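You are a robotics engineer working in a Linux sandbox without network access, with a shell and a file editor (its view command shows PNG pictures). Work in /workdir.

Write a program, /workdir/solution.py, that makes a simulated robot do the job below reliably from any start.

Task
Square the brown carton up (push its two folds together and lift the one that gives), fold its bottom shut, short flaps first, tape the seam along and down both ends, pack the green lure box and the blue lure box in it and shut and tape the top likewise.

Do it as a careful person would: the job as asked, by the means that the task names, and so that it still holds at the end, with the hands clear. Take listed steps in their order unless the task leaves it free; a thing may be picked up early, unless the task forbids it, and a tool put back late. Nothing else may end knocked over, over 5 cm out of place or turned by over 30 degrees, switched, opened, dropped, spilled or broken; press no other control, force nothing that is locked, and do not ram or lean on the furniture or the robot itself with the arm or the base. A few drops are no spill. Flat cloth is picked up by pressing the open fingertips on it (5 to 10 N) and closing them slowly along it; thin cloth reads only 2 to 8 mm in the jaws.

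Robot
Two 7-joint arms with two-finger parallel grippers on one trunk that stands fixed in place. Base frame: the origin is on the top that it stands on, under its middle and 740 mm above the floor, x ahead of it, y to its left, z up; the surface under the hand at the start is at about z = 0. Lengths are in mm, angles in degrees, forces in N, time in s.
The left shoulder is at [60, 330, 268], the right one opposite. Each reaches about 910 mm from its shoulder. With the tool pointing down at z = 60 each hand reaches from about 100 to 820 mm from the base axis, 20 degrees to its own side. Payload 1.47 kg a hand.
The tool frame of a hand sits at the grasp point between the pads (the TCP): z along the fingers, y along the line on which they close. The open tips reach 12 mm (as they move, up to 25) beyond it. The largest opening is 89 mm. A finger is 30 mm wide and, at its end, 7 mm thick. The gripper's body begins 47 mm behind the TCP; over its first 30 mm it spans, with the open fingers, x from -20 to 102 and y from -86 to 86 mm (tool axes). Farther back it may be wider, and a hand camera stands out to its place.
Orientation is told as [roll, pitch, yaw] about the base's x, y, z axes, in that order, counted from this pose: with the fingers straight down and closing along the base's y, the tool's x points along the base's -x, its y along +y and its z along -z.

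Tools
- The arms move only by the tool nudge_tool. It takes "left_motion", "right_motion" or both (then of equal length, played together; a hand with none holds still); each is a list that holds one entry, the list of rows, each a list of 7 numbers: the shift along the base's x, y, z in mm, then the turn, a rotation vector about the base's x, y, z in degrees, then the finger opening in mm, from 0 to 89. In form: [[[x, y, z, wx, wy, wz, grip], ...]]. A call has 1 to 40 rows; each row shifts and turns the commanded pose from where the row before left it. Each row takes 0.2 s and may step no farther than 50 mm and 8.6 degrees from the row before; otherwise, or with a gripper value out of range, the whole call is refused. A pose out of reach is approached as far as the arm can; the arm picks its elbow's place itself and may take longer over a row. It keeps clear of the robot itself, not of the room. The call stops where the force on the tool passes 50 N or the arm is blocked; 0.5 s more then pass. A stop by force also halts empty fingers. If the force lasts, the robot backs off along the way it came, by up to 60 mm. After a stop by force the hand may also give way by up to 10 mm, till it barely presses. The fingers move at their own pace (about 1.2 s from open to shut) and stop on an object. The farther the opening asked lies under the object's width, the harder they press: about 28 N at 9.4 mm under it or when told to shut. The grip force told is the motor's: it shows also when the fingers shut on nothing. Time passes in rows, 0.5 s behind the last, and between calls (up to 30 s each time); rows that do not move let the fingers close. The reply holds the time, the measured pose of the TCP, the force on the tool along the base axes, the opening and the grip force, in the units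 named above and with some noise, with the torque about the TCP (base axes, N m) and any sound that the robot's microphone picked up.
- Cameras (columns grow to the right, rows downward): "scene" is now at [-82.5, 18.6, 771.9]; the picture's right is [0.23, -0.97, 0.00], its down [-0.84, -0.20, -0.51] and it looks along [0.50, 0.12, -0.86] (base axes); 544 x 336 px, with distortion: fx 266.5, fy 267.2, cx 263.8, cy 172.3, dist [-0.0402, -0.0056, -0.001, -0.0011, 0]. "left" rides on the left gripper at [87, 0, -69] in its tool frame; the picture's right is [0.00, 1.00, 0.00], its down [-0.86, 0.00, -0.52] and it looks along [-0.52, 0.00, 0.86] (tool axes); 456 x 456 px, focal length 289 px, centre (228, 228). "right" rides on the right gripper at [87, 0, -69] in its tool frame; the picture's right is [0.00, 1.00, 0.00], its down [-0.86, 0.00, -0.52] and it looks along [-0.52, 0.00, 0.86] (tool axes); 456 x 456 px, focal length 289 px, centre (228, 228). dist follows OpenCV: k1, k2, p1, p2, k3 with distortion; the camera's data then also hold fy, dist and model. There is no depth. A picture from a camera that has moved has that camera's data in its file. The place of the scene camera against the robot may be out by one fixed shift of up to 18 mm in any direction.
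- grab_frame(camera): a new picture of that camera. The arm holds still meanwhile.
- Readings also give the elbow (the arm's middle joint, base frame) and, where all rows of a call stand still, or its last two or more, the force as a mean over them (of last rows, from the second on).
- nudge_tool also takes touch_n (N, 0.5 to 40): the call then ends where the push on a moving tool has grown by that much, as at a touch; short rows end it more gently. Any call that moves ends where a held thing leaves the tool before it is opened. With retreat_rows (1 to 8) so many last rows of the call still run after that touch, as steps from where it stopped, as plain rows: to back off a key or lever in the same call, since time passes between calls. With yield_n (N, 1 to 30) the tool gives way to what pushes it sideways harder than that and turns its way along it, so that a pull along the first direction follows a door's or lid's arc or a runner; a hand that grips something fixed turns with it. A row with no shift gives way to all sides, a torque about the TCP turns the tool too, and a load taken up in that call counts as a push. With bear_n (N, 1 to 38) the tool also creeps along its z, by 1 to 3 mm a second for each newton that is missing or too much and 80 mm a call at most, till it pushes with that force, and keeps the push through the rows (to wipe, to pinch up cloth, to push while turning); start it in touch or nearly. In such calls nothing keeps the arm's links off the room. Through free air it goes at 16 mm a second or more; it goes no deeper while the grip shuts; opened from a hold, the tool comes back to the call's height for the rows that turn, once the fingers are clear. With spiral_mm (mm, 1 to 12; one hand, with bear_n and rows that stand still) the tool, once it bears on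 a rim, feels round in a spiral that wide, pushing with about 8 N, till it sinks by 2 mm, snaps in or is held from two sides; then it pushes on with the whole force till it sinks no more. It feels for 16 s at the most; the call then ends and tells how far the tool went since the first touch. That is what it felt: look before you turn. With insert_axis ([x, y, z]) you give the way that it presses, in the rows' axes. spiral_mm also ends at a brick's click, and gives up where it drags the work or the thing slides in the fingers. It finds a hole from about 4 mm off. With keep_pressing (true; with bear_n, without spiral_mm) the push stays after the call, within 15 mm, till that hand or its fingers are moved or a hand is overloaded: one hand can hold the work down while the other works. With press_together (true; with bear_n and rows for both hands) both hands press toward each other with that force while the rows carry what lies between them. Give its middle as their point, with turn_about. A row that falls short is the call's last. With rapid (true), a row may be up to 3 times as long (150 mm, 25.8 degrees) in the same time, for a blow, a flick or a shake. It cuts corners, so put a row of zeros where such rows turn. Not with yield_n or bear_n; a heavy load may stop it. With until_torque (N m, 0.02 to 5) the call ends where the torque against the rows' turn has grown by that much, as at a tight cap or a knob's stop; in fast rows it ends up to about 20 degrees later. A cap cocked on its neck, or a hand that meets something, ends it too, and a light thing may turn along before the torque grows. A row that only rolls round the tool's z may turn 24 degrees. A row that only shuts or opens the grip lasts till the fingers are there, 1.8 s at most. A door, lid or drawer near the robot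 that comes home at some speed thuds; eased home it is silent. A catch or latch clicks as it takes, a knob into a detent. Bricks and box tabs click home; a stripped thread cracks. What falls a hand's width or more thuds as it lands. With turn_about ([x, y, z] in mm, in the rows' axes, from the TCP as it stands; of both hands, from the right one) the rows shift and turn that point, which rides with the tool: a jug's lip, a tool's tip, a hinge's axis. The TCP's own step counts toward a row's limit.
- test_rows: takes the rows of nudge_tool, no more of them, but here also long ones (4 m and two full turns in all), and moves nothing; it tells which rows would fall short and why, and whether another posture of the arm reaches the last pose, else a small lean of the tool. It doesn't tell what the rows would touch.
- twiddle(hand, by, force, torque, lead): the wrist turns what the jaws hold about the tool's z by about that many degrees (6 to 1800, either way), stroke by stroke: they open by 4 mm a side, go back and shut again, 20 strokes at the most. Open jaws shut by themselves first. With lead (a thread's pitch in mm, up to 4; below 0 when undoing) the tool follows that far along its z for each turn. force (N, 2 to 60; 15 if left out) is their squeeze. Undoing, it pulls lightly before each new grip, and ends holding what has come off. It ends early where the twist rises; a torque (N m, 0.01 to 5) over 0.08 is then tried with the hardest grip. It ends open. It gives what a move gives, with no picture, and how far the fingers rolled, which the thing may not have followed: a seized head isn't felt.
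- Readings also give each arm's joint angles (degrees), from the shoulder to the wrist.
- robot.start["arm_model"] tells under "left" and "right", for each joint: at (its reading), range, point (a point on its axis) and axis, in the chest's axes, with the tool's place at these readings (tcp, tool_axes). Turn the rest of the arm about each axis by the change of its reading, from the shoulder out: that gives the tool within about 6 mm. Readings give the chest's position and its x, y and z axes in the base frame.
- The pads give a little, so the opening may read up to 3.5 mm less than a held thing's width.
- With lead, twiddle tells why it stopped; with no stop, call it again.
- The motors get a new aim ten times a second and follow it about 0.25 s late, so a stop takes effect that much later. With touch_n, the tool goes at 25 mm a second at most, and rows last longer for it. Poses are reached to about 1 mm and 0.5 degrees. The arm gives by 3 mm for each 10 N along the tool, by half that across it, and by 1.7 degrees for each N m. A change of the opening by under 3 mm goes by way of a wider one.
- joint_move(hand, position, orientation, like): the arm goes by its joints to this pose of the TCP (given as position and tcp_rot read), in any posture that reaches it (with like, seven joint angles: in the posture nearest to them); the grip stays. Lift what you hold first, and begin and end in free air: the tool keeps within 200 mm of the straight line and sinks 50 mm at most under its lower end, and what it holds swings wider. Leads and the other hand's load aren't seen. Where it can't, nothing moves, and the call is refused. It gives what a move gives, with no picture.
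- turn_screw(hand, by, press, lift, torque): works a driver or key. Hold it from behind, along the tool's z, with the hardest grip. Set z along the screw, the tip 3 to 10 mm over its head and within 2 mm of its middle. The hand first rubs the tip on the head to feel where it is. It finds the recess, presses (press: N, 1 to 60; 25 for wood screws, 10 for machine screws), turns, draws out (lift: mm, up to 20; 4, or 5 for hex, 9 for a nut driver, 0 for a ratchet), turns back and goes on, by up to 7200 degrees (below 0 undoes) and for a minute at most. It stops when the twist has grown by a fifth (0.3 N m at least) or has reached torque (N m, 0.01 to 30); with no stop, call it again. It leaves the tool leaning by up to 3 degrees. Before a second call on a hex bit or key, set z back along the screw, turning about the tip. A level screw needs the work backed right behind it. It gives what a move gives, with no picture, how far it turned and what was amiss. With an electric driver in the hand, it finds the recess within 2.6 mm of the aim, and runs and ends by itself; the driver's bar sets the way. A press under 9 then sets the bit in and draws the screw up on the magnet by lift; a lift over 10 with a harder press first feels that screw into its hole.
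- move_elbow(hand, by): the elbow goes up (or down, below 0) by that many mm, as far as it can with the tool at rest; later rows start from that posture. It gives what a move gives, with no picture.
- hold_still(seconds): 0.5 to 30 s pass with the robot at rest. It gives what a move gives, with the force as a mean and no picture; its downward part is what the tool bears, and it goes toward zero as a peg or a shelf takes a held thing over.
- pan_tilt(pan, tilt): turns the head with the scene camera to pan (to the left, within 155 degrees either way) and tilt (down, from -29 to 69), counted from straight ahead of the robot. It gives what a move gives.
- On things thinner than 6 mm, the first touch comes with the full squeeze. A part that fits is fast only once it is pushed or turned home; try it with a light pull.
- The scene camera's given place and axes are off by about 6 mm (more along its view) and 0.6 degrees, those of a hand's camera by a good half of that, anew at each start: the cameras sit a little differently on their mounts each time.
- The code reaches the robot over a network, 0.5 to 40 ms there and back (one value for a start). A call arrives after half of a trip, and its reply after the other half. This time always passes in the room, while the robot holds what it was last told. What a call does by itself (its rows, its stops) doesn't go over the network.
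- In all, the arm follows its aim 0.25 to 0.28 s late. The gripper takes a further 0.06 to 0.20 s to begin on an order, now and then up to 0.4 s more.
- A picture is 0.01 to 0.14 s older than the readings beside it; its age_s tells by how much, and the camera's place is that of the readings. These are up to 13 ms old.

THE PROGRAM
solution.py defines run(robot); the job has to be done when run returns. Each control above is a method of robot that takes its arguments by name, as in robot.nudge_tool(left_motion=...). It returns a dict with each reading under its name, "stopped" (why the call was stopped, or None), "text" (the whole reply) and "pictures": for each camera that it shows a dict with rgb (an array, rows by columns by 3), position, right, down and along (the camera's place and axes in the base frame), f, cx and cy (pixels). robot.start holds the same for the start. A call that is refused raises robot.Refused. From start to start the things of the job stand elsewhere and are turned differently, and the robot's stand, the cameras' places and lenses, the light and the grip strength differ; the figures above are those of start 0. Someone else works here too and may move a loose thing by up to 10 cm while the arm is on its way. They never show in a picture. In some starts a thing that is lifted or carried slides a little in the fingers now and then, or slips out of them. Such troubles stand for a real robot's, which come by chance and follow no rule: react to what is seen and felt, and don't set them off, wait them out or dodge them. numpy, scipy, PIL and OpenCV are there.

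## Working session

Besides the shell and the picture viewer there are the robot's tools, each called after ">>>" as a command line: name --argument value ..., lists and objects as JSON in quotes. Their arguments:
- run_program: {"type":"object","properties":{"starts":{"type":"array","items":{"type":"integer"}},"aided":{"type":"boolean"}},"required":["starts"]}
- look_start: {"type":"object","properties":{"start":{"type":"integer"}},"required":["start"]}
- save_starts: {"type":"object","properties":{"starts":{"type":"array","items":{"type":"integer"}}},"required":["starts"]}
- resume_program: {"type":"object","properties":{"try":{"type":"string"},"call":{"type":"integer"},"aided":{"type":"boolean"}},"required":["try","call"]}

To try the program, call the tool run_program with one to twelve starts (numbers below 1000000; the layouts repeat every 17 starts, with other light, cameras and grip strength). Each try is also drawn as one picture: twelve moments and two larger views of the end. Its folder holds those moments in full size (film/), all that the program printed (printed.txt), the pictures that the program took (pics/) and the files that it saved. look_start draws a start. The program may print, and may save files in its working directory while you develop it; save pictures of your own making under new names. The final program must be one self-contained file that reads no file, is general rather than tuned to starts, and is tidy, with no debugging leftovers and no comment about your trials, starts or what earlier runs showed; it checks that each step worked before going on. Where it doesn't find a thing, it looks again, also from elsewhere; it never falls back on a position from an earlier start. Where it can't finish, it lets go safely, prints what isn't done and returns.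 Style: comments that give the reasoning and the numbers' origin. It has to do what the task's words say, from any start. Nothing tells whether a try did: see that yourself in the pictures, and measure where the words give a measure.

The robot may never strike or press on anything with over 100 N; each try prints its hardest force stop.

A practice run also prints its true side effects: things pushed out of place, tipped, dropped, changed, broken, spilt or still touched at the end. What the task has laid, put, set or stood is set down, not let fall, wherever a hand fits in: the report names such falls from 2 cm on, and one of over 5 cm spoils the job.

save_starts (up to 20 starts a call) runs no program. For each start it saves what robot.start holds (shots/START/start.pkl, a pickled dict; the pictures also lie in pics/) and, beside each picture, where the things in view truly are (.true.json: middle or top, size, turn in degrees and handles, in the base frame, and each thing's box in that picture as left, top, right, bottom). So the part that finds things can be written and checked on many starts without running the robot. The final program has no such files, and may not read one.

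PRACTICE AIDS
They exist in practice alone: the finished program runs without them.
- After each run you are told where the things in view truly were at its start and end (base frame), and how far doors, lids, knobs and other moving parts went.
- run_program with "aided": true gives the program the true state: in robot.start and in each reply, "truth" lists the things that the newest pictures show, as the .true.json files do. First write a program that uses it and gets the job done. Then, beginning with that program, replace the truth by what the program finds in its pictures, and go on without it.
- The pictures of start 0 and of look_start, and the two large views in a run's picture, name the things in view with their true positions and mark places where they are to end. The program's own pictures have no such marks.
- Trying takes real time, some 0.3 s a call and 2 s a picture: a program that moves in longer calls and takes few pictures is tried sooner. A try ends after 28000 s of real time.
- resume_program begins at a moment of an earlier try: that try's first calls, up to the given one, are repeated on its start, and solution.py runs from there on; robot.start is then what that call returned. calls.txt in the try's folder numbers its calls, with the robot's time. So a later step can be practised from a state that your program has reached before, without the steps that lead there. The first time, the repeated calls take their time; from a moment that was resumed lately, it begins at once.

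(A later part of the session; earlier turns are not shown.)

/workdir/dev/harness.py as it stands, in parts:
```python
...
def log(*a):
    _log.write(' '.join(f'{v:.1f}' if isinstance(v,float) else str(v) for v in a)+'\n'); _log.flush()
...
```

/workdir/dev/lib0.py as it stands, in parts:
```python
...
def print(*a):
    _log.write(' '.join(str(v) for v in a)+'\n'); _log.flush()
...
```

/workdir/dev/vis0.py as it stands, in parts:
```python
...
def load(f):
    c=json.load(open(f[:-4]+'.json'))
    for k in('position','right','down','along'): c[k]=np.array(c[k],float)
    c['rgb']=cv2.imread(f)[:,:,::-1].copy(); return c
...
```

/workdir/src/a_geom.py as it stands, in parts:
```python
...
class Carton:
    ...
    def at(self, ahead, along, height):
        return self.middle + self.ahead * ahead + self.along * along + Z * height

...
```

```bash
cd /workdir/runs; for s in 0 1 2 3 4 5 6 8 9 11 12; do echo "--- $s"; awk '/^===== (9|14)/{p=1} /^===== (10|15)/{p=0} p' 063_start$s/log.txt | grep -o "held beta.*\|rip\|snap" | tr '\n' ' ' | sed 's/held beta//g; s/grasp//g' | cut -c1-330; echo; done;  awk '/^===== 9/{p=1} /^===== 10/{p=0} p' 063_start2/log.txt | sed 's/nudge//' | cut -c1-130 | sed -n 8,48p
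```

```text
--- 0
 46.8  [-52.5 -16.8  29.8] rip rip rip rip snap  47.1  [-52.6 -17.1  30.1] rip rip rip rip rip rip rip rip rip rip rip rip rip snap  47.0  [-52.8 -16.3  30.1]  45.5  [-52.  -17.3  31.1] rip rip rip rip snap  47.0  [-52.2 -17.1  31.2] rip rip rip rip rip rip rip rip rip rip rip rip rip snap rip snap  47.0  [-52.9 -17.1  30.6] 

--- 1
 42.1  [-50.8 -17.5  31.2]  46.3  [-52.3 -16.9  30.2] rip rip rip snap  46.8  [-53.2 -16.3  30.6] 

--- 2
 43.1  [-50.2 -17.2  32.2]  47.7  [-52.1 -17.1  31.4] rip rip rip snap  47.7  [-53.1 -17.5  31.3] 

--- 3
 46.5  [-51.1 -17.2  31.3] rip rip rip rip snap  47.1  [-52.7 -17.3  30.8] rip rip rip rip rip rip rip rip rip rip rip rip rip snap  47.1  [-53.3 -16.6  31.1]  45.5  [-51. -17.  30.] rip rip rip rip snap  46.8  [-52.5 -17.1  29.9] rip rip rip rip rip rip rip rip rip rip rip rip rip snap rip snap  46.7  [-53.3 -16.6  29.5] 

--- 4
 44.2  [-49.7 -16.9  31.1] rip rip rip rip snap  47.1  [-51.4 -16.6  30.3] rip rip rip rip rip rip rip rip rip rip rip rip rip snap  46.6  [-51.6 -16.9  30.5] 

--- 5
 46.0  [-52.  -16.8  31.4] rip rip rip snap  47.0  [-52.4 -17.3  31.3] rip rip rip rip rip rip rip rip rip rip rip rip rip snap  47.2  [-53.2 -17.   31.2]  44.6  [-49.6 -16.7  31.7] rip rip rip rip snap  47.2  [-51.2 -17.3  31.3] rip rip rip rip rip rip rip rip rip rip rip rip rip snap rip snap  47.2  [-51.9 -16.4  31.2] 

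--- 6
 43.6  [-50.7 -17.   31.7] rip rip rip snap  47.1  [-52.1 -17.6  30.7] rip rip rip rip rip rip rip rip rip rip rip rip rip snap  46.8  [-52.8 -16.6  31. ]  43.7  [-50.7 -17.5  31.4] rip rip rip rip snap  46.7  [-52.7 -17.3  31. ] rip rip rip rip rip rip rip rip rip rip rip rip rip snap rip snap  47.2  [-52.9 -16.8  31. ] 

--- 8
 43.6  [-51.7 -17.1  31.7] rip rip rip rip snap  46.7  [-52.9 -16.9  31.1] rip rip rip rip rip rip rip rip rip rip rip snap  47.5  [-57.  -17.2  30.9]  44.3  [-51.4 -17.   31.6] rip rip rip rip snap  47.2  [-52.4 -17.   31.2] rip rip rip rip rip rip rip rip rip rip rip rip rip snap rip snap  47.7  [-53.7 -17.   31.1] 

--- 9
 43.1  [-51.3 -17.7  32.3] rip snap rip  47.0  [-52.7 -17.7  30.4] rip rip rip snap  47.2  [-53.5 -16.6  31.1] 

--- 11
 42.3  [-50.9 -17.4  31.9]  47.2  [-52.6 -17.9  30.8] rip rip rip snap  47.2  [-53.3 -16.6  30.9] 

--- 12
 44.4  [-52.  -17.   30.2] rip rip rip rip snap  46.5  [-53.3 -17.1  29.4] rip rip rip rip rip rip rip rip rip rip rip rip rip snap  47.2  [-54.2 -16.2  29.7]  42.7  [-51.  -17.   31.2] rip rip snap  47.0  [-52.8 -17.2  30.4] rip  47.1  [-52.6 -17.6  30.3] rip snap  42.9  [-51.3 -17.6  31.9]  47.5  [-53.  -17.4  30.6] rip rip ri

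#134 304s  R [ 149 -506  202] F[ 0.4  0.1 -4.6] w22.1 g28   
  held beta 43.1 grasp [-50.2 -17.2  32.2]
  T brown@[224,-34,119]y-90.0t90 in@[301.0,-34.0,156.0]y-90.0 lbf:86.6 rbf:86.6
standing [301.  -34.9   0. ] 90.0 0.7
#137 306s  L [301 446 331] F[ 0.1 -0.3  0.7] w88.9   
#138 309s joint L [301  34 290] F[ 0.1  0.9 -1.1] w88.9 q[ 40 -27   4 135  13  62 128]   
#139 311s  L [302  33 223] F[0.1 0.5 0. ] w88.9   
#140 312s  L [302  35 221] F[ 1.2 -1.5  2.8] w77.8   
#141 314s  L [302  35 216] F[0.3 0.8 4.1] w65.6   
#142 314s  L [303  35 211] F[0.  2.3 8.9] w56.7   
#143 316s  L [303  36 201] F[-0.6  1.9 10.3] w50.0   
#144 317s  L [303  36 196] F[0.9 3.1 9.6] w50.0   
#145 318s  L [303  35 190] F[ 0.4  0.5 10.4] w50.0   
#146 320s  L [302  36 188] F[-1.6  2.1 13. ] w50.3   
#147 321s  L [303  35 187] F[-1.   4.2 19.3] w52.2   
#148 322s  L [304  35 187] F[-1.4  6.5 22.3] w52.4   
  T bbf:90.3 brown@[227,-34,119]y-90.0t90 bw:90.4@[380,-36,119] fbf:90.3 in@[303.0,-35.0,156.0]y-90.0 lbf:90.0 rbf:90.0
#150 326s joint R [ 304 -217  413] F[ 0.   0.8 -3.4] w22.1 g28 q[ 71 -18 -65 107  29 123   0]   
#151 328s  R [ 304 -157  345] F[-1.4  0.2 -4. ] w22.1 g28   
#152 329s  R [ 303 -157  345] F[-0.4 -0.5 -4.5] w22.1 g28   
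#153 330s  R [ 304 -158  341] F[ 0.4 -0.6 -5.2] w22.1 g27   
#154 332s  R [ 304 -158  337] F[ 0.   0.  -3.5] w22.1 g27   
#155 333s  R [ 305 -156  334] F[-0.2 -1.4  1.1] w22.1 g28   
#156 334s  R [ 305 -157  333] F[-0.8  0.   3.7] w22.1 g28   
#157 337s  R [ 304 -202  332] F[-0.3  0.2  2.2] w22.1 g28   
#158 339s  R [ 304 -247  333] F[-0.3  0.9  0. ] w22.1 g28   
#159 340s  R [ 305 -247  332] F[ 1.1 -0.3  3.6] w22.1 g28   
#160 342s  R [ 304 -337  404] F[-0.8  0.4 -4.4] w22.1 g28   
#161 344s  L [299  37 220] F[-0.1  0.   1.5] w49.6  STOP row 3 (left hand): the held thing left the tool; the commanded p 
#162 344s  L [300  37 232] F[-0.4  1.  -1.3] w49.6   
  T bbf:53.3 brown@[222,-33,119]y-90.0t90 bw:90.5@[376,-33,119] fbf:53.2 in@[299.0,-32.0,156.0]y-90.0 lbf:87.5 rbf:87.5
#164 346s  L [300  37 233] F[-0.2  0.2  0.1] w88.1   
#165 351s joint L [242 -14 242] F[ 0.4  0.  -0.1] w88.1 q[ 45 -25  26 141 -19  52 -98]   
#166 352s  L [241 -15 188] F[-0.1 -0.2  3.8] w88.7   
#167 354s  L [243 -16 185] F[-0.5  4.4 11. ] w89.3   
#168 355s  L [243 -16 182] F[ 0.4  3.5 14.4] w89.3   
#169 356s  L [244 -16 181] F[ 1.1  6.4 19.5] w89.3   
#170 357s  L [244 -16 181] F[ 0.2  7.2 22.9] w89.3   
  held beta 47.7 grasp [-52.1 -17.1  31.4]
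#172 362s  R [303 141 314] F[-0.9 -0.2 -4.5] w22.1 g28   
#173 363s  R [304 141 314] F[ 0.6 -0.8 -3.5] w22.1 g28   
```

```bash
cd /workdir/runs; awk '/^===== 14/{p=1} /^===== 15/{p=0} p' 063_start0/log.txt | sed 's/nudge//; s/w22.. g2.//' | cut -c1-110 | tail -42 | head -36; echo; awk '/^===== 9/{p=1} /^===== 10/{p=0} p' 063_start0/log.txt | sed 's/nudge//; s/w22.. g2.//' | cut -c1-110 | tail -24 | head -14
```

```text
#376 691s  R [298 135 242] F[ 0.4  0.1 -3.5] w21.8 g28   
#377 693s  R [298 129 242] F[ 0.   3.2 -4.5] w21.8 g28   
#378 694s  R [299 126 242] F[-0.2  3.8 -5.1] w21.8 g28   
#379 695s  R [298 124 243] F[-1.3  4.9 -3.4] w21.8 g28  rip  
#380 696s  R [299 122 243] F[-0.5  4.2 -4.3] w21.8 g28   
#381 698s  R [299 120 243] F[-1.   5.7 -3.1]    
#382 699s  R [299 120 257] F[-0.7  4.5 -4. ]   rip  
#383 700s  R [298 119 257] F[ 0.1  6.6 -4. ]    
#384 702s  R [298 118 272] F[-0.8  5.9 -4.7]   rip  
  T blue@[299,-40,55]y120.0t0 btf:90.1 bw:92.6@[223,-39,45] ftf:90.1 rtf:89.8
#386 706s  R [300 -16 286] F[ 0.1  0.1 -3.8]    
#387 707s  R [301 -16 282] F[-0.6  0.7 -4.1]    
#388 708s  R [302 -17 279] F[-0.1  0.1 -1.4]   rip  
#389 710s  R [302 -17 278] F[-1.1 -0.3  2.6]    
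#390 712s  R [302 -58 277] F[0.8 0.6 1.9]   rip  
#391 714s  R [303 -96 278] F[-0.1 -0.6  1.1]   rip  
#392 716s  R [303 -96 278] F[-0.5  0.1  3.6]    
#393 718s  R [ 304 -136  278] F[0.5 0.6 1.4]   rip  
#394 720s  R [ 304 -177  277] F[0.3 0.8 2.1]   rip  
#395 722s  R [ 304 -216  277] F[-0.2  0.9  2.4]   rip rip  
  T blue@[299,-40,55]y120.0t0 btf:90.0 bw:92.6@[223,-40,45] ftf:90.0
#397 725s  R [ 305 -289  227] F[ 0.3 -0.6 -3.4]    
#398 727s  R [ 307 -286  227] F[ 0.9 -2.3 -4. ]    
#399 728s  R [ 307 -284  228] F[-0.4 -5.4 -4.1]   rip  
#400 729s  R [ 306 -282  227] F[ 0.4 -6.2 -3.9]    
#401 731s  R [ 308 -282  212] F[ 0.6 -5.8 -5.2]   rip  
#402 732s  R [ 308 -282  212] F[ 0.3 -5.6 -3.5]    
#403 733s  R [ 308 -281  213] F[-0.2 -6.8 -3.5]    
#404 734s  R [ 307 -281  200] F[ 0.5 -7.9 -2.4]   rip snap rip  
  T blue@[299,-40,55]y120.0t0 btf:90.0 bw:92.6@[223,-40,45] ftf:90.0 rtf:89.7
#406 737s  R [ 308 -395  349] F[ 0.9 -0.9 -3.7]   snap  
#407 739s  L [240 -11 189] F[-0.5  0.7 -0.7] w88.5   
#408 742s joint L [302 446 330] F[1.2 0.5 0.7] w88.5 q[ 32 -56 -34 133 -27  96   7]   
  held beta 47.0 grasp [-52.9 -17.1  30.6]
#410 745s joint R [ 186 -543  340] F[ 1.3 -0.5 -4.9]  q[-19 -51 -24 134 -16  94 -86]   
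#411 747s joint R [ 162 -530  200] F[ 0.3  0.5 -4.1]  q[ -32 -100  -71  163  -35   80  -58]   

#208 421s  R [ 304 -222  351] F[-0.2  0.3  1.9]   rip  
  T bbf:90.2 brown@[222,-38,119]y-89.0t90 bw:90.9@[376,-38,119] fbf:90.3 in@[299.0,-37.0,156.0]y-89.0 lbf:90.0
#210 424s  R [ 306 -296  302] F[ 0.5 -0.3 -5. ]    
#211 425s  R [ 305 -292  301] F[ 0.2 -0.2 -4.8]    
#212 426s  R [ 306 -288  301] F[ 0.4 -1.5 -3.8]    
#213 428s  R [ 306 -285  301] F[-0.6 -5.6 -3.3]   rip  
#214 429s  R [ 307 -284  300] F[-0.1 -6.6 -3. ]    
#215 430s  R [ 307 -283  300] F[-0.6 -6.1 -2.9]   rip  
#216 431s  R [ 307 -282  300] F[-0.2 -7.3 -3.2]    
#217 432s  R [ 307 -282  287] F[ 0.2 -7.3 -3.2]    
#218 434s  R [ 306 -282  272] F[-0.6 -6.7 -4.2]   rip  
  T bbf:90.1 brown@[222,-38,119]y-89.0t90 bw:90.8@[376,-37,119] fbf:90.3 in@[299.0,-37.0,156.0]y-89.0 lbf:90.0
#220 437s  R [ 308 -401  422] F[ 0.2 -0.1 -4.7]   snap  
#221 439s  L [240 -18 262] F[ 0.1 -0.1  0.4] w88.9   
```

```bash
cd /workdir/runs; python3 - <<'E'
import glob,cv2,numpy as np,pickle
ims=[]
for s in (0,3,5,6,8,12):
    fs=sorted(glob.glob(f'063_start{s}/frame_*.pkl'))
    D=[pickle.load(open(f,'rb')) for f in fs]
    a=[d for d in D if d['camera']=='scene' and d['step']==10][0]
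    b=[d for d in D if d['camera']=='scene' and d['step']==14][-1]
    f=sorted(glob.glob(f'063_start{s}/film/*.png'))[-1]
    for im in (a['pic']['rgb'][:,:,::-1],cv2.imread(f)):
        if im.shape[0]!=336: im=cv2.resize(im,(544,336))
        im=im[100:210,215:345]; ims.append(cv2.resize(np.clip(im*(200/np.percentile(im,99)),0,255).astype(np.uint8),None,fx=2.6,fy=2.6,interpolation=cv2.INTER_CUBIC))
cv2.imwrite('/workdir/v/a.png',np.vstack([np.hstack(ims[i:i+4]) for i in (0,4,8)]))
E
```

```text
(no output)
```

View /workdir/v/a.png

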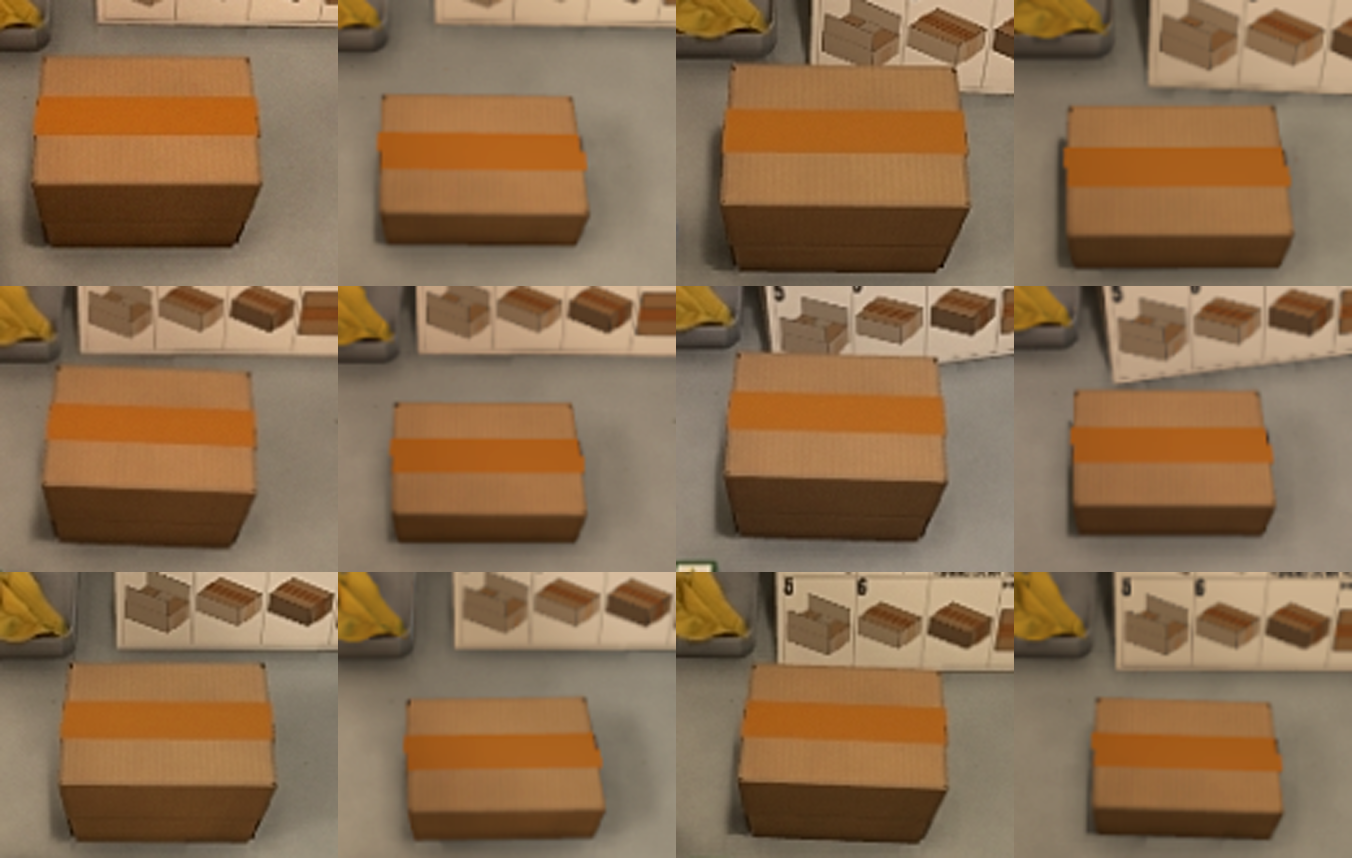

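```bash
cd /workdir/runs; awk '/^===== 1 /{p=1} /^===== 2 /{p=0} p' 063_start4/log.txt | sed 's/nudge//' | cut -c1-130 | head -16; awk '/^===== 11/{p=1} p' 063_start4/log.txt | sed 's/nudge//' | cut -c1-150 | head -9; echo; awk '/^===== 4/{p=1} p' 063_start10/log.txt | sed 's/nudge//' | cut -c1-150 | head -21; echo; grep -B3 -A9 -m1 TROUBLE 063_start11/log.txt | sed 's/nudge//' | cut -c1-130
```

```text
===== 1 make room call 7
lying [194.3  38.8   0. ] 100.0 2.0
#12 13s  R [ 345 -478  345] F[-0.6 -0.1  0.2] w79.8   
#13 16s joint R [216 125 156] F[ 0.6 -0.4 -0.3] w79.8 q[ 54   7  17 121  -2  51  85]   
#15 18s  R [214 126  77] F[-0.4 -0.1 -0.1] w79.8   
#16 20s  R [214 126  36] F[-0.3 -0.5 -0.2] w79.8 {'touch_n': 6}  
#17 22s  R [214 126  37] F[ 0.1 -0.4  0.4] w49.3 g27   
#18 23s  R [215 124  79] F[-0.8 -0.1 -0.8] w49.3 g27   
#19 25s  R [ 98 120  80] F[ 0.1 -0.6 -0.2] w49.3 g27   
#20 26s  R [ 98 120  50] F[ 0.2 -0.1 -0.1] w49.3 g26   
#21 28s  R [ 98 121  37] F[-0.2 -0.3  1.4] w49.3 g27 {'touch_n': 3} STOP row 7 (right hand): the force on the tool changed by as m
#22 29s  R [ 98 120  37] F[ 0.7  0.6 -0.2] w75.0   
#23 31s  R [ 99 120 147] F[ 0.6  0.4 -0.3] w75.0   
#24 34s joint R [255  34 353] F[ 0.7 -0.3  0.7] w75.0 q[ 54 -23  13 124 -12  67  22]   
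#25 36s joint R [ 346 -476  345] F[0.  0.4 0. ] w75.0 q[ 14 -37 -29 126 -16  86  -8]   
lying [194.3  38.8   0. ] 100.0 2.0
===== 11 pack the green lure box call 234
  T brown@[378,-36,45]y-90.0t90 in@[302.0,-36.0,8.0]y-90.0
standing [301.  -35.7   0. ] 90.0 0.2
#237 452s  L [301 446 331] F[-0.6  0.2  0.3] w80.2   
#238 454s joint L [184 157 155] F[ 0.4 -0.3 -0.3] w80.2 q[104 -73 -46 166 -44  83 -60]   
#240 455s  L [184 162  75] F[-0.5 -0.2 -0.2] w80.2   
#241 457s  L [184 160  47] F[ 0.1 -1.   1.7] w80.2 {'touch_n': 6} STOP row 8 (left hand): the force on the tool changed by as much as w 
TROUBLE the fingers landed on something beside the green lure box ["('turn the carton over', self.turn_over), ('pack the green l", 'return self.carry_
  T brown@[378,-36,45]y-90.0t90 bw:90.2@[225,-36,45] fbf:90.2 lbf:89.9 rbf:89.9

===== 4 square the carton up call 44
lying [313.9 104.3   0. ] 89.0 2.0
#46 61s  L [301 446 331] F[-1.3  0.3 -0.7] w0.0 g23 R [ 344 -478  345] F[ 0.6 -0.4 -0.6] w0.0 g23   
#47 65s joint L [314 132 156] F[ 0.1 -0.5  0.2] w0.0 g23 q[ 71 -29 -34 153 -18  52 141]   
#48 68s joint R [ 307 -291  156] F[1.2 0.8 0.4] w0.0 g23 q[ 52 -52 -39 161 -35  68 132]   
#49 70s  L [314 132  26] F[ 0.4  0.8 -0.2] w0.0 g23 R [ 308 -292   27] F[-0.1 -0.2  0.2] w0.0 g23   
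#50 71s  L [313 120  26] F[0.  0.6 0. ] w0.0 g22   
#51 73s  R [ 308 -277   26] F[-0.2 -1.9  0.3] w0.0 g22 {'touch_n': 8} STOP row 7 (right hand): the force on the tool changed by as much as  
#52 75s  R [ 307 -268   26] F[ -1.  -27.9   3.3] w0.0 g22   
#53 80s  R [ 308 -213  144] F[-0.3 -2.9  0.2] w0.0 g22   
#54 82s  L [314 129  30] F[-1.1  1.2 -1.1] w0.0 g22   
#55 86s  R [ 310 -112  164] F[-0.5 -9.4  6. ] w0.0 g22   
#56 116s hold_   
#57 121s  R [ 307 -255   96] F[0.3 0.7 0.6] w0.0 g23   
#58 123s  L [316 165 201] F[ 0.1  1.2 -0.5] w0.0 g23 R [ 308 -305  267] F[ 1.  -0.9 -0.7] w0.0 g23   
#59 127s joint R [ 344 -478  344] F[0.7 0.3 0. ] w0.0 g22 q[ 15 -38 -30 126 -17  87  -7]   
#60 130s joint L [301 446 330] F[-1.1  0.2  0.1] w0.0 g23 q[ 33 -56 -34 133 -27  96   8]   
===== 5 stand it bottom up call 60
lying [314.9 101.3   0. ] 89.0 2.0
TROUBLE the carton did not open ["raise Trouble('the carton did not open')"]
  T brown@[313,-9,2]y-91.0t0 in@[276.0,-8.0,79.0]y-91.0

#113 267s  R [ 225 -514   32] F[ 0.  -0.2  0.7] w59.8 {'touch_n': 6}  
#114 269s  R [ 224 -514   32] F[-0.9 -0.4 -0.8] w22.1 g28   
#115 271s  R [ 240 -506  162] F[-0.3 -0.2  1. ] w0.2 g20  STOP row 7 (right hand): the held thing left the tool; the commanded  
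TROUBLE stopped in row 7 (right hand): the held thing left the tool; the commanded pose is now the measured one ["('fold the long 
  T brown@[224,-34,119]y-90.0t90 in@[300.0,-34.0,156.0]y-90.0 lbf:87.2 rbf:87.3
#117 272s  R [ 230 -505  291] F[ 0.1 -1.4  0.1] w0.2 g20   
#118 274s joint R [ 345 -478  345] F[0.2 0.1 0.4] w0.2 g20 q[ 15 -37 -29 125 -16  87  -8]   
#121 276s  R [ 345 -478  344] F[ 0.3  0.1 -0.1] w59.6   
#122 279s joint R [ 199 -528  111] F[-0.4  1.3  0. ] w59.6 q[ -73  -33  -14  172   40   54 -126]   
#124 280s  R [ 200 -529   66] F[1.1 0.4 0.1] w59.6   
#125 283s  R [ 228 -522   33] F[ 0.1 -0.2 -0.5] w59.6 {'touch_n': 6}  
#126 284s  R [ 228 -522   33] F[0.8 0.9 0.3] w21.8 g27   
#127 287s  R [ 248 -510  202] F[ 0.3  0.4 -4.6] w21.8 g29   
```

```bash
cd /workdir/dev; cat > mv.py <<'E'
import glob,pickle,sys,numpy as np
for r in sorted(glob.glob(f'/workdir/runs/{sys.argv[1]}_*')):
    last={}; out=[]
    for f in sorted(glob.glob(r+'/frame_*.pkl')):
        d=pickle.load(open(f,'rb'))
        for t in d['last'].get('truth',[]):
            n=t['name']
            if not('lure' in n or 'gun' in n or 'inside' in n or 'leaflet' in n or 'basket' in n): continue
            if 'inside' in n and d['step'] in(2,3,5,6,7,10,11): last.pop(n,None); continue
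            p=np.array(t.get('centre',t.get('top')))
            if n in last and p[2]<35+200*('inside' in n) and last[n][2]<35+200*('inside' in n) and np.linalg.norm(p-last[n])>12 and not(p[1]<0 and 'lure' in n): out.append(f"{n.split()[-1 if 'lure' not in n else 0]}@{d['step']}#{f[-7:-4]}:{last[n][:2].astype(int)}>{p[:2].astype(int)}")
            last[n]=p
    print(r[-10:],*out)
E
python3 mv.py 063; grep -n "w4[89]\.[0-9] g" ../runs/063_start4/log.txt | cut -c1-70
```

```text
063_start0 blue@1#028:[223 287]>[266 316] green@1#046:[296 145]>[190 180]
063_start1 blue@1#026:[270 210]>[251 227] green@11#258:[ 79 181]>[117 120] inside@13#307:[339 -63]>[338 -75] green@13#353:[211 -41]>[180  23] inside@13#358:[338 -75]>[224  49] green@13#383:[180  22]>[131  67]
63_start10 green@1#026:[239 184]>[191 179]
63_start11 green@1#026:[227 159]>[190 179] green@11#268:[328 -41]>[191 177]
63_start12 green@1#026:[311 236]>[101 120]
063_start2 blue@1#027:[276 251]>[248 240] green@1#045:[273  93]>[ 99 119]
063_start3 blue@1#026:[188 212]>[250 225] green@1#044:[201  44]>[101 121] gun@9#138:[ 239 -555]>[ 274 -506] gun@15#427:[ 275 -504]>[ 240 -554]
063_start4 green@1#026:[215 125]>[183 160]
063_start5 green@1#026:[280  98]>[ 99 120]
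063_start6 green@1#025:[229  78]>[100 121] gun@9#119:[ 184 -488]>[ 275 -504] gun@15#405:[ 277 -504]>[ 184 -487]
063_start8 blue@1#027:[295 238]>[265 301] green@1#044:[312 116]>[130 119] gun@9#137:[ 175 -487]>[ 273 -508] gun@15#423:[ 276 -509]>[ 176 -486]
063_start9 green@1#026:[262 151]>[145 136] gun@9#120:[ 195 -517]>[ 275 -506] basket@11#257:[622 264]>[634 270]
11:#17 22s nudge R [214 126  37] F[ 0.1 -0.4  0.4] w49.3 g27   
12:#18 23s nudge R [215 124  79] F[-0.8 -0.1 -0.8] w49.3 g27   
13:#19 25s nudge R [ 98 120  80] F[ 0.1 -0.6 -0.2] w49.3 g27   
14:#20 26s nudge R [ 98 120  50] F[ 0.2 -0.1 -0.1] w49.3 g26   
15:#21 28s nudge R [ 98 121  37] F[-0.2 -0.3  1.4] w49.3 g27 {'touch_n
```

```bash
cd /workdir/dev; cat > ds.py <<'E'
import glob,pickle,numpy as np,cv2,re
def frames(pat='063',step=None,cam=None):
    for r in sorted(glob.glob(f'/workdir/runs/{pat}_*'),key=lambda r:(r[-20:].split('_')[0],int(r.split('start')[-1]))):
        for f in sorted(glob.glob(r+'/frame_*.pkl')):
            d=pickle.load(open(f,'rb'))
            if (step is None or d['step'] in step) and (cam is None or d['camera'] in cam):
                d['id']=r.split('/')[-1].replace('_start','/')+'#'+f[-7:-4]; d['run']=r; d['n']=int(f[-7:-4]); d['T']={t['name']:t for t in d['last'].get('truth',[])}; yield d
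def show(ims,cols,out='/workdir/v/a.png'):
    H=max(i.shape[0] for i in ims);W=max(i.shape[1] for i in ims)
    ims=[cv2.copyMakeBorder(i if i.ndim==3 else cv2.cvtColor(i,8),0,H-i.shape[0],0,W-i.shape[1],0) for i in ims]
    while len(ims)%cols: ims.append(ims[0]*0)
    cv2.imwrite(out,np.vstack([np.hstack(ims[i:i+cols]) for i in range(0,len(ims),cols)])[:,:,::-1])
def tag(im,t): return cv2.putText(np.ascontiguousarray(im),t,(3,12),0,.45,(255,255,0))
def big(im,s): return cv2.resize(im,None,fx=s,fy=s,interpolation=cv2.INTER_CUBIC if s>1 else cv2.INTER_AREA)
E
python3 - <<'E'
from ds import *
ims=[];seen=set()
for d in frames(step=(1,11,12),cam=('left','right')):
    k=(d['run'],)
    if d['id'][:6] in('063/0#','063/3#','063/8#'): ims.append(tag(big(d['pic']['rgb'],.72),d['id']))
show(ims[:12],4)
E
```

```text
(no output)
```

View /workdir/v/a.png

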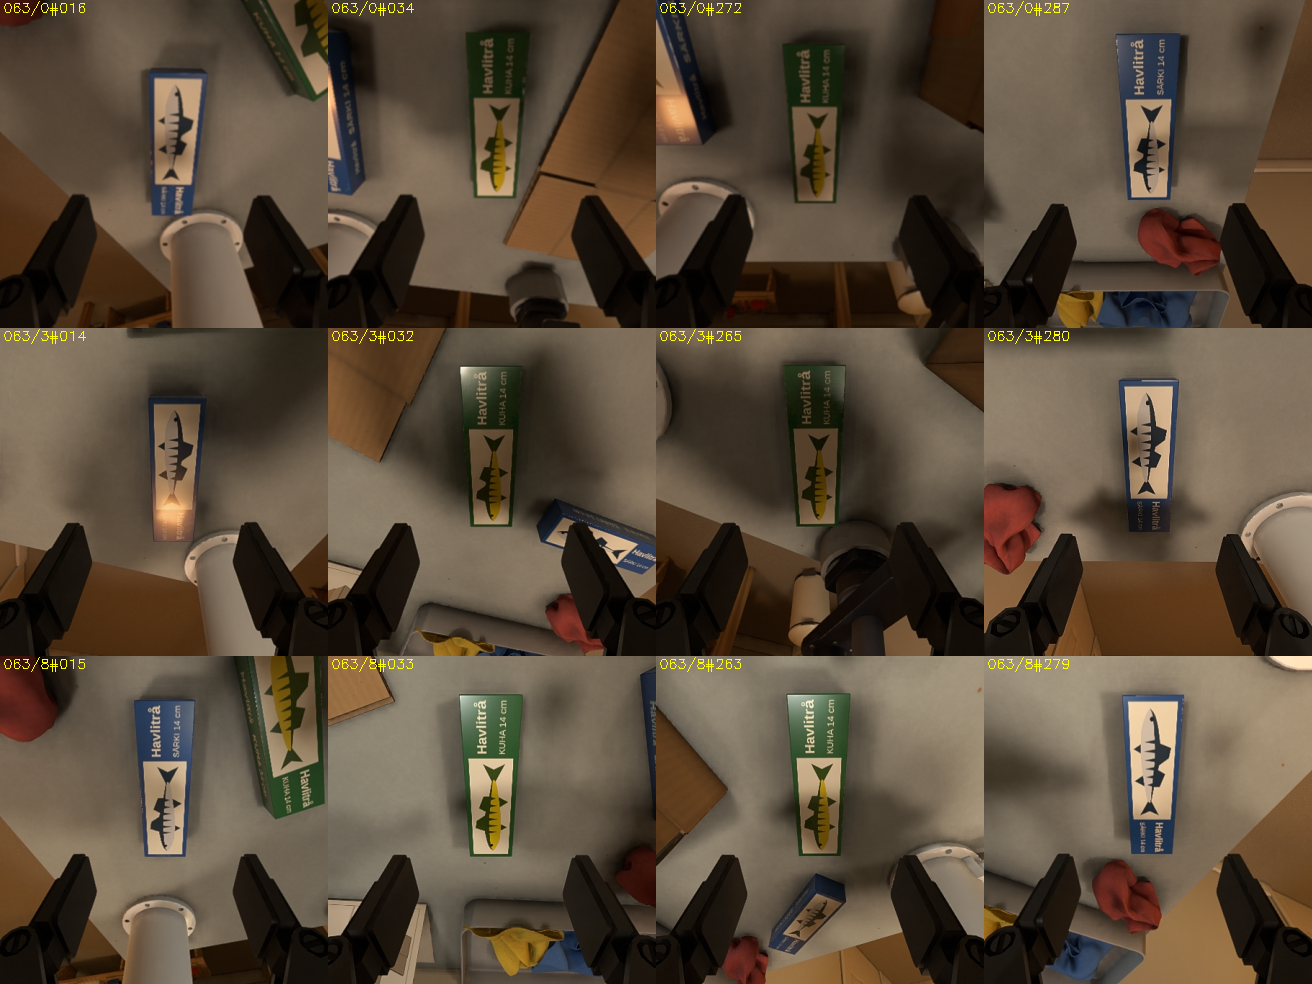

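```bash
cd /workdir/dev; python3 - <<'E'
from ds import *
ims=[]
for run in ('063/3#','063/9#'):
    D=[d for d in frames(cam=('scene',)) if d['id'].startswith(run)]
    for st in (1,4,5,6,7,8,9,11 if run=='063/3#' else 10):
        d=[d for d in D if d['step']==st][0]
        ims.append(tag(big(d['pic']['rgb'][70:290,170:390],1.5),d['id']+f' s{st}'))
show(ims,4)
E
```

```text
(no output)
```

View /workdir/v/a.png

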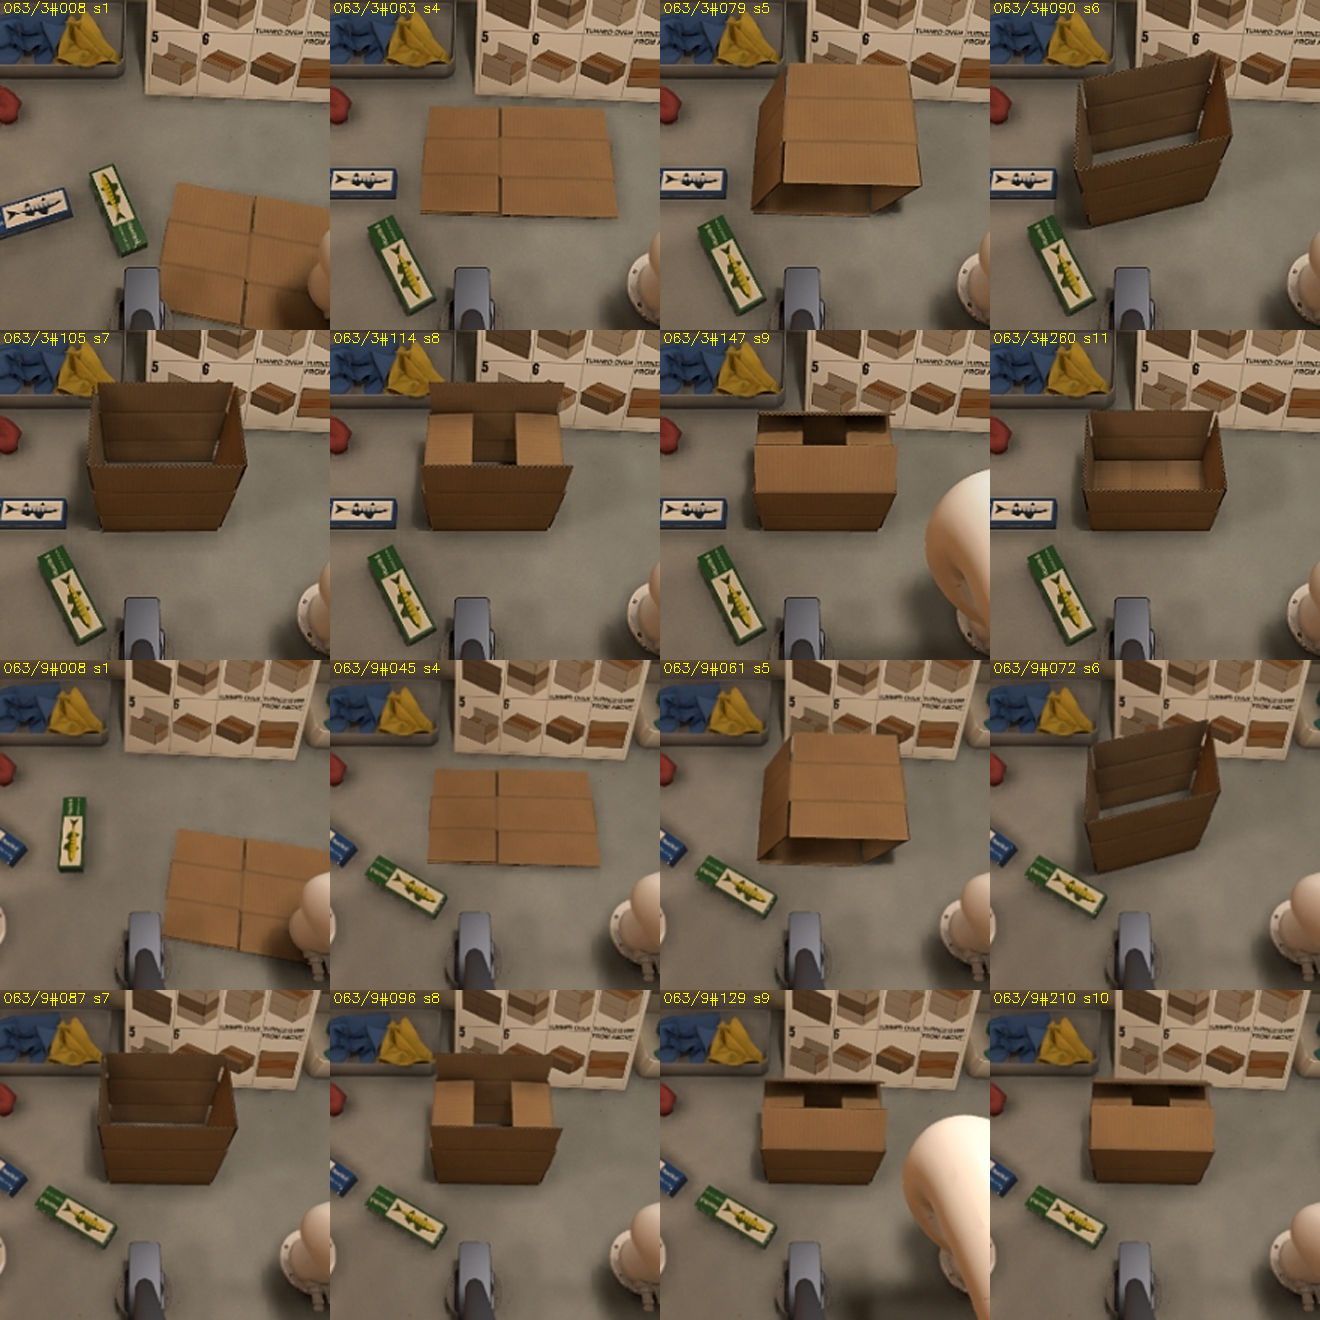

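```bash
cd /workdir/dev; python3 - <<'E'
from ds import *
ims=[]
def plot(pics,t):
    P=np.zeros((320,320,3),np.uint8)+40
    for g in range(-2,3):
        cv2.line(P,(int(100+g*100),0),(int(100+g*100),320),(90,90,90)); cv2.line(P,(0,int(110-g*80)),(320,int(110-g*80)),(90,90,90))
    for p in pics:
        f=cv2.GaussianBlur(p.astype(np.float32),(0,0),.7)[::2,::2].reshape(-1,3)+4; L=np.log(f)
        u=L[:,0]-L[:,1]; v=L[:,2]-L[:,1]
        H=np.zeros((320,320)); x=np.clip(100+u*100,0,319).astype(int); y=np.clip(110-v*80,0,319).astype(int); np.add.at(H,(y,x),1)
        k=H[y,x]>=2
        P[y[k],x[k]]=np.clip(f[k]*1.5,0,255)
    return tag(P,t)
for s in (0,3,8,9):
    D=[d for d in frames() if d['id'].startswith(f'063/{s}#')]
    ims.append(plot([[d for d in D if d['camera']=='scene' and d['step']==st][0]['pic']['rgb'][40:290,130:480] for st in(4,7,10)],f'{s} scene'))
    ims.append(plot([d['pic']['rgb'] for d in D if d['camera']=='left' and d['step'] in(1,3)],'left'))
    ims.append(plot([d['pic']['rgb'] for d in D if d['camera']=='right' and d['step'] in(9,)][:4],'right'))
show([ims[i] for i in(0,3,6,9,1,4,7,10,2,5,8,11)],4)
for n in list(range(17)):
    d=pickle.load(open(f'/workdir/shots/{n}/start.pkl','rb'))['pictures']
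    print(n,[np.median(d[c]['rgb'][a:b,e:f].reshape(-1,3),axis=0).astype(int).tolist() for c,(a,b,e,f) in(('scene',(140,200,200,330)),)],round(d['scene']['f']),end='; ')
E
```

```text
0 [[75, 58, 38]] 266; 1 [[127, 110, 89]] 265; 2 [[134, 113, 100]] 264; 3 [[119, 93, 77]] 290; 4 [[105, 84, 59]] 243; 5 [[110, 89, 72]] 250; 6 [[124, 98, 86]] 261; 7 [[108, 98, 87]] 263; 8 [[124, 100, 74]] 247; 9 [[119, 104, 87]] 256; 10 [[108, 90, 73]] 267; 11 [[119, 102, 87]] 279; 12 [[119, 100, 82]] 244; 13 [[137, 98, 58]] 274; 14 [[120, 80, 58]] 263; 15 [[117, 99, 83]] 269; 16 [[110, 100, 85]] 296; 
```

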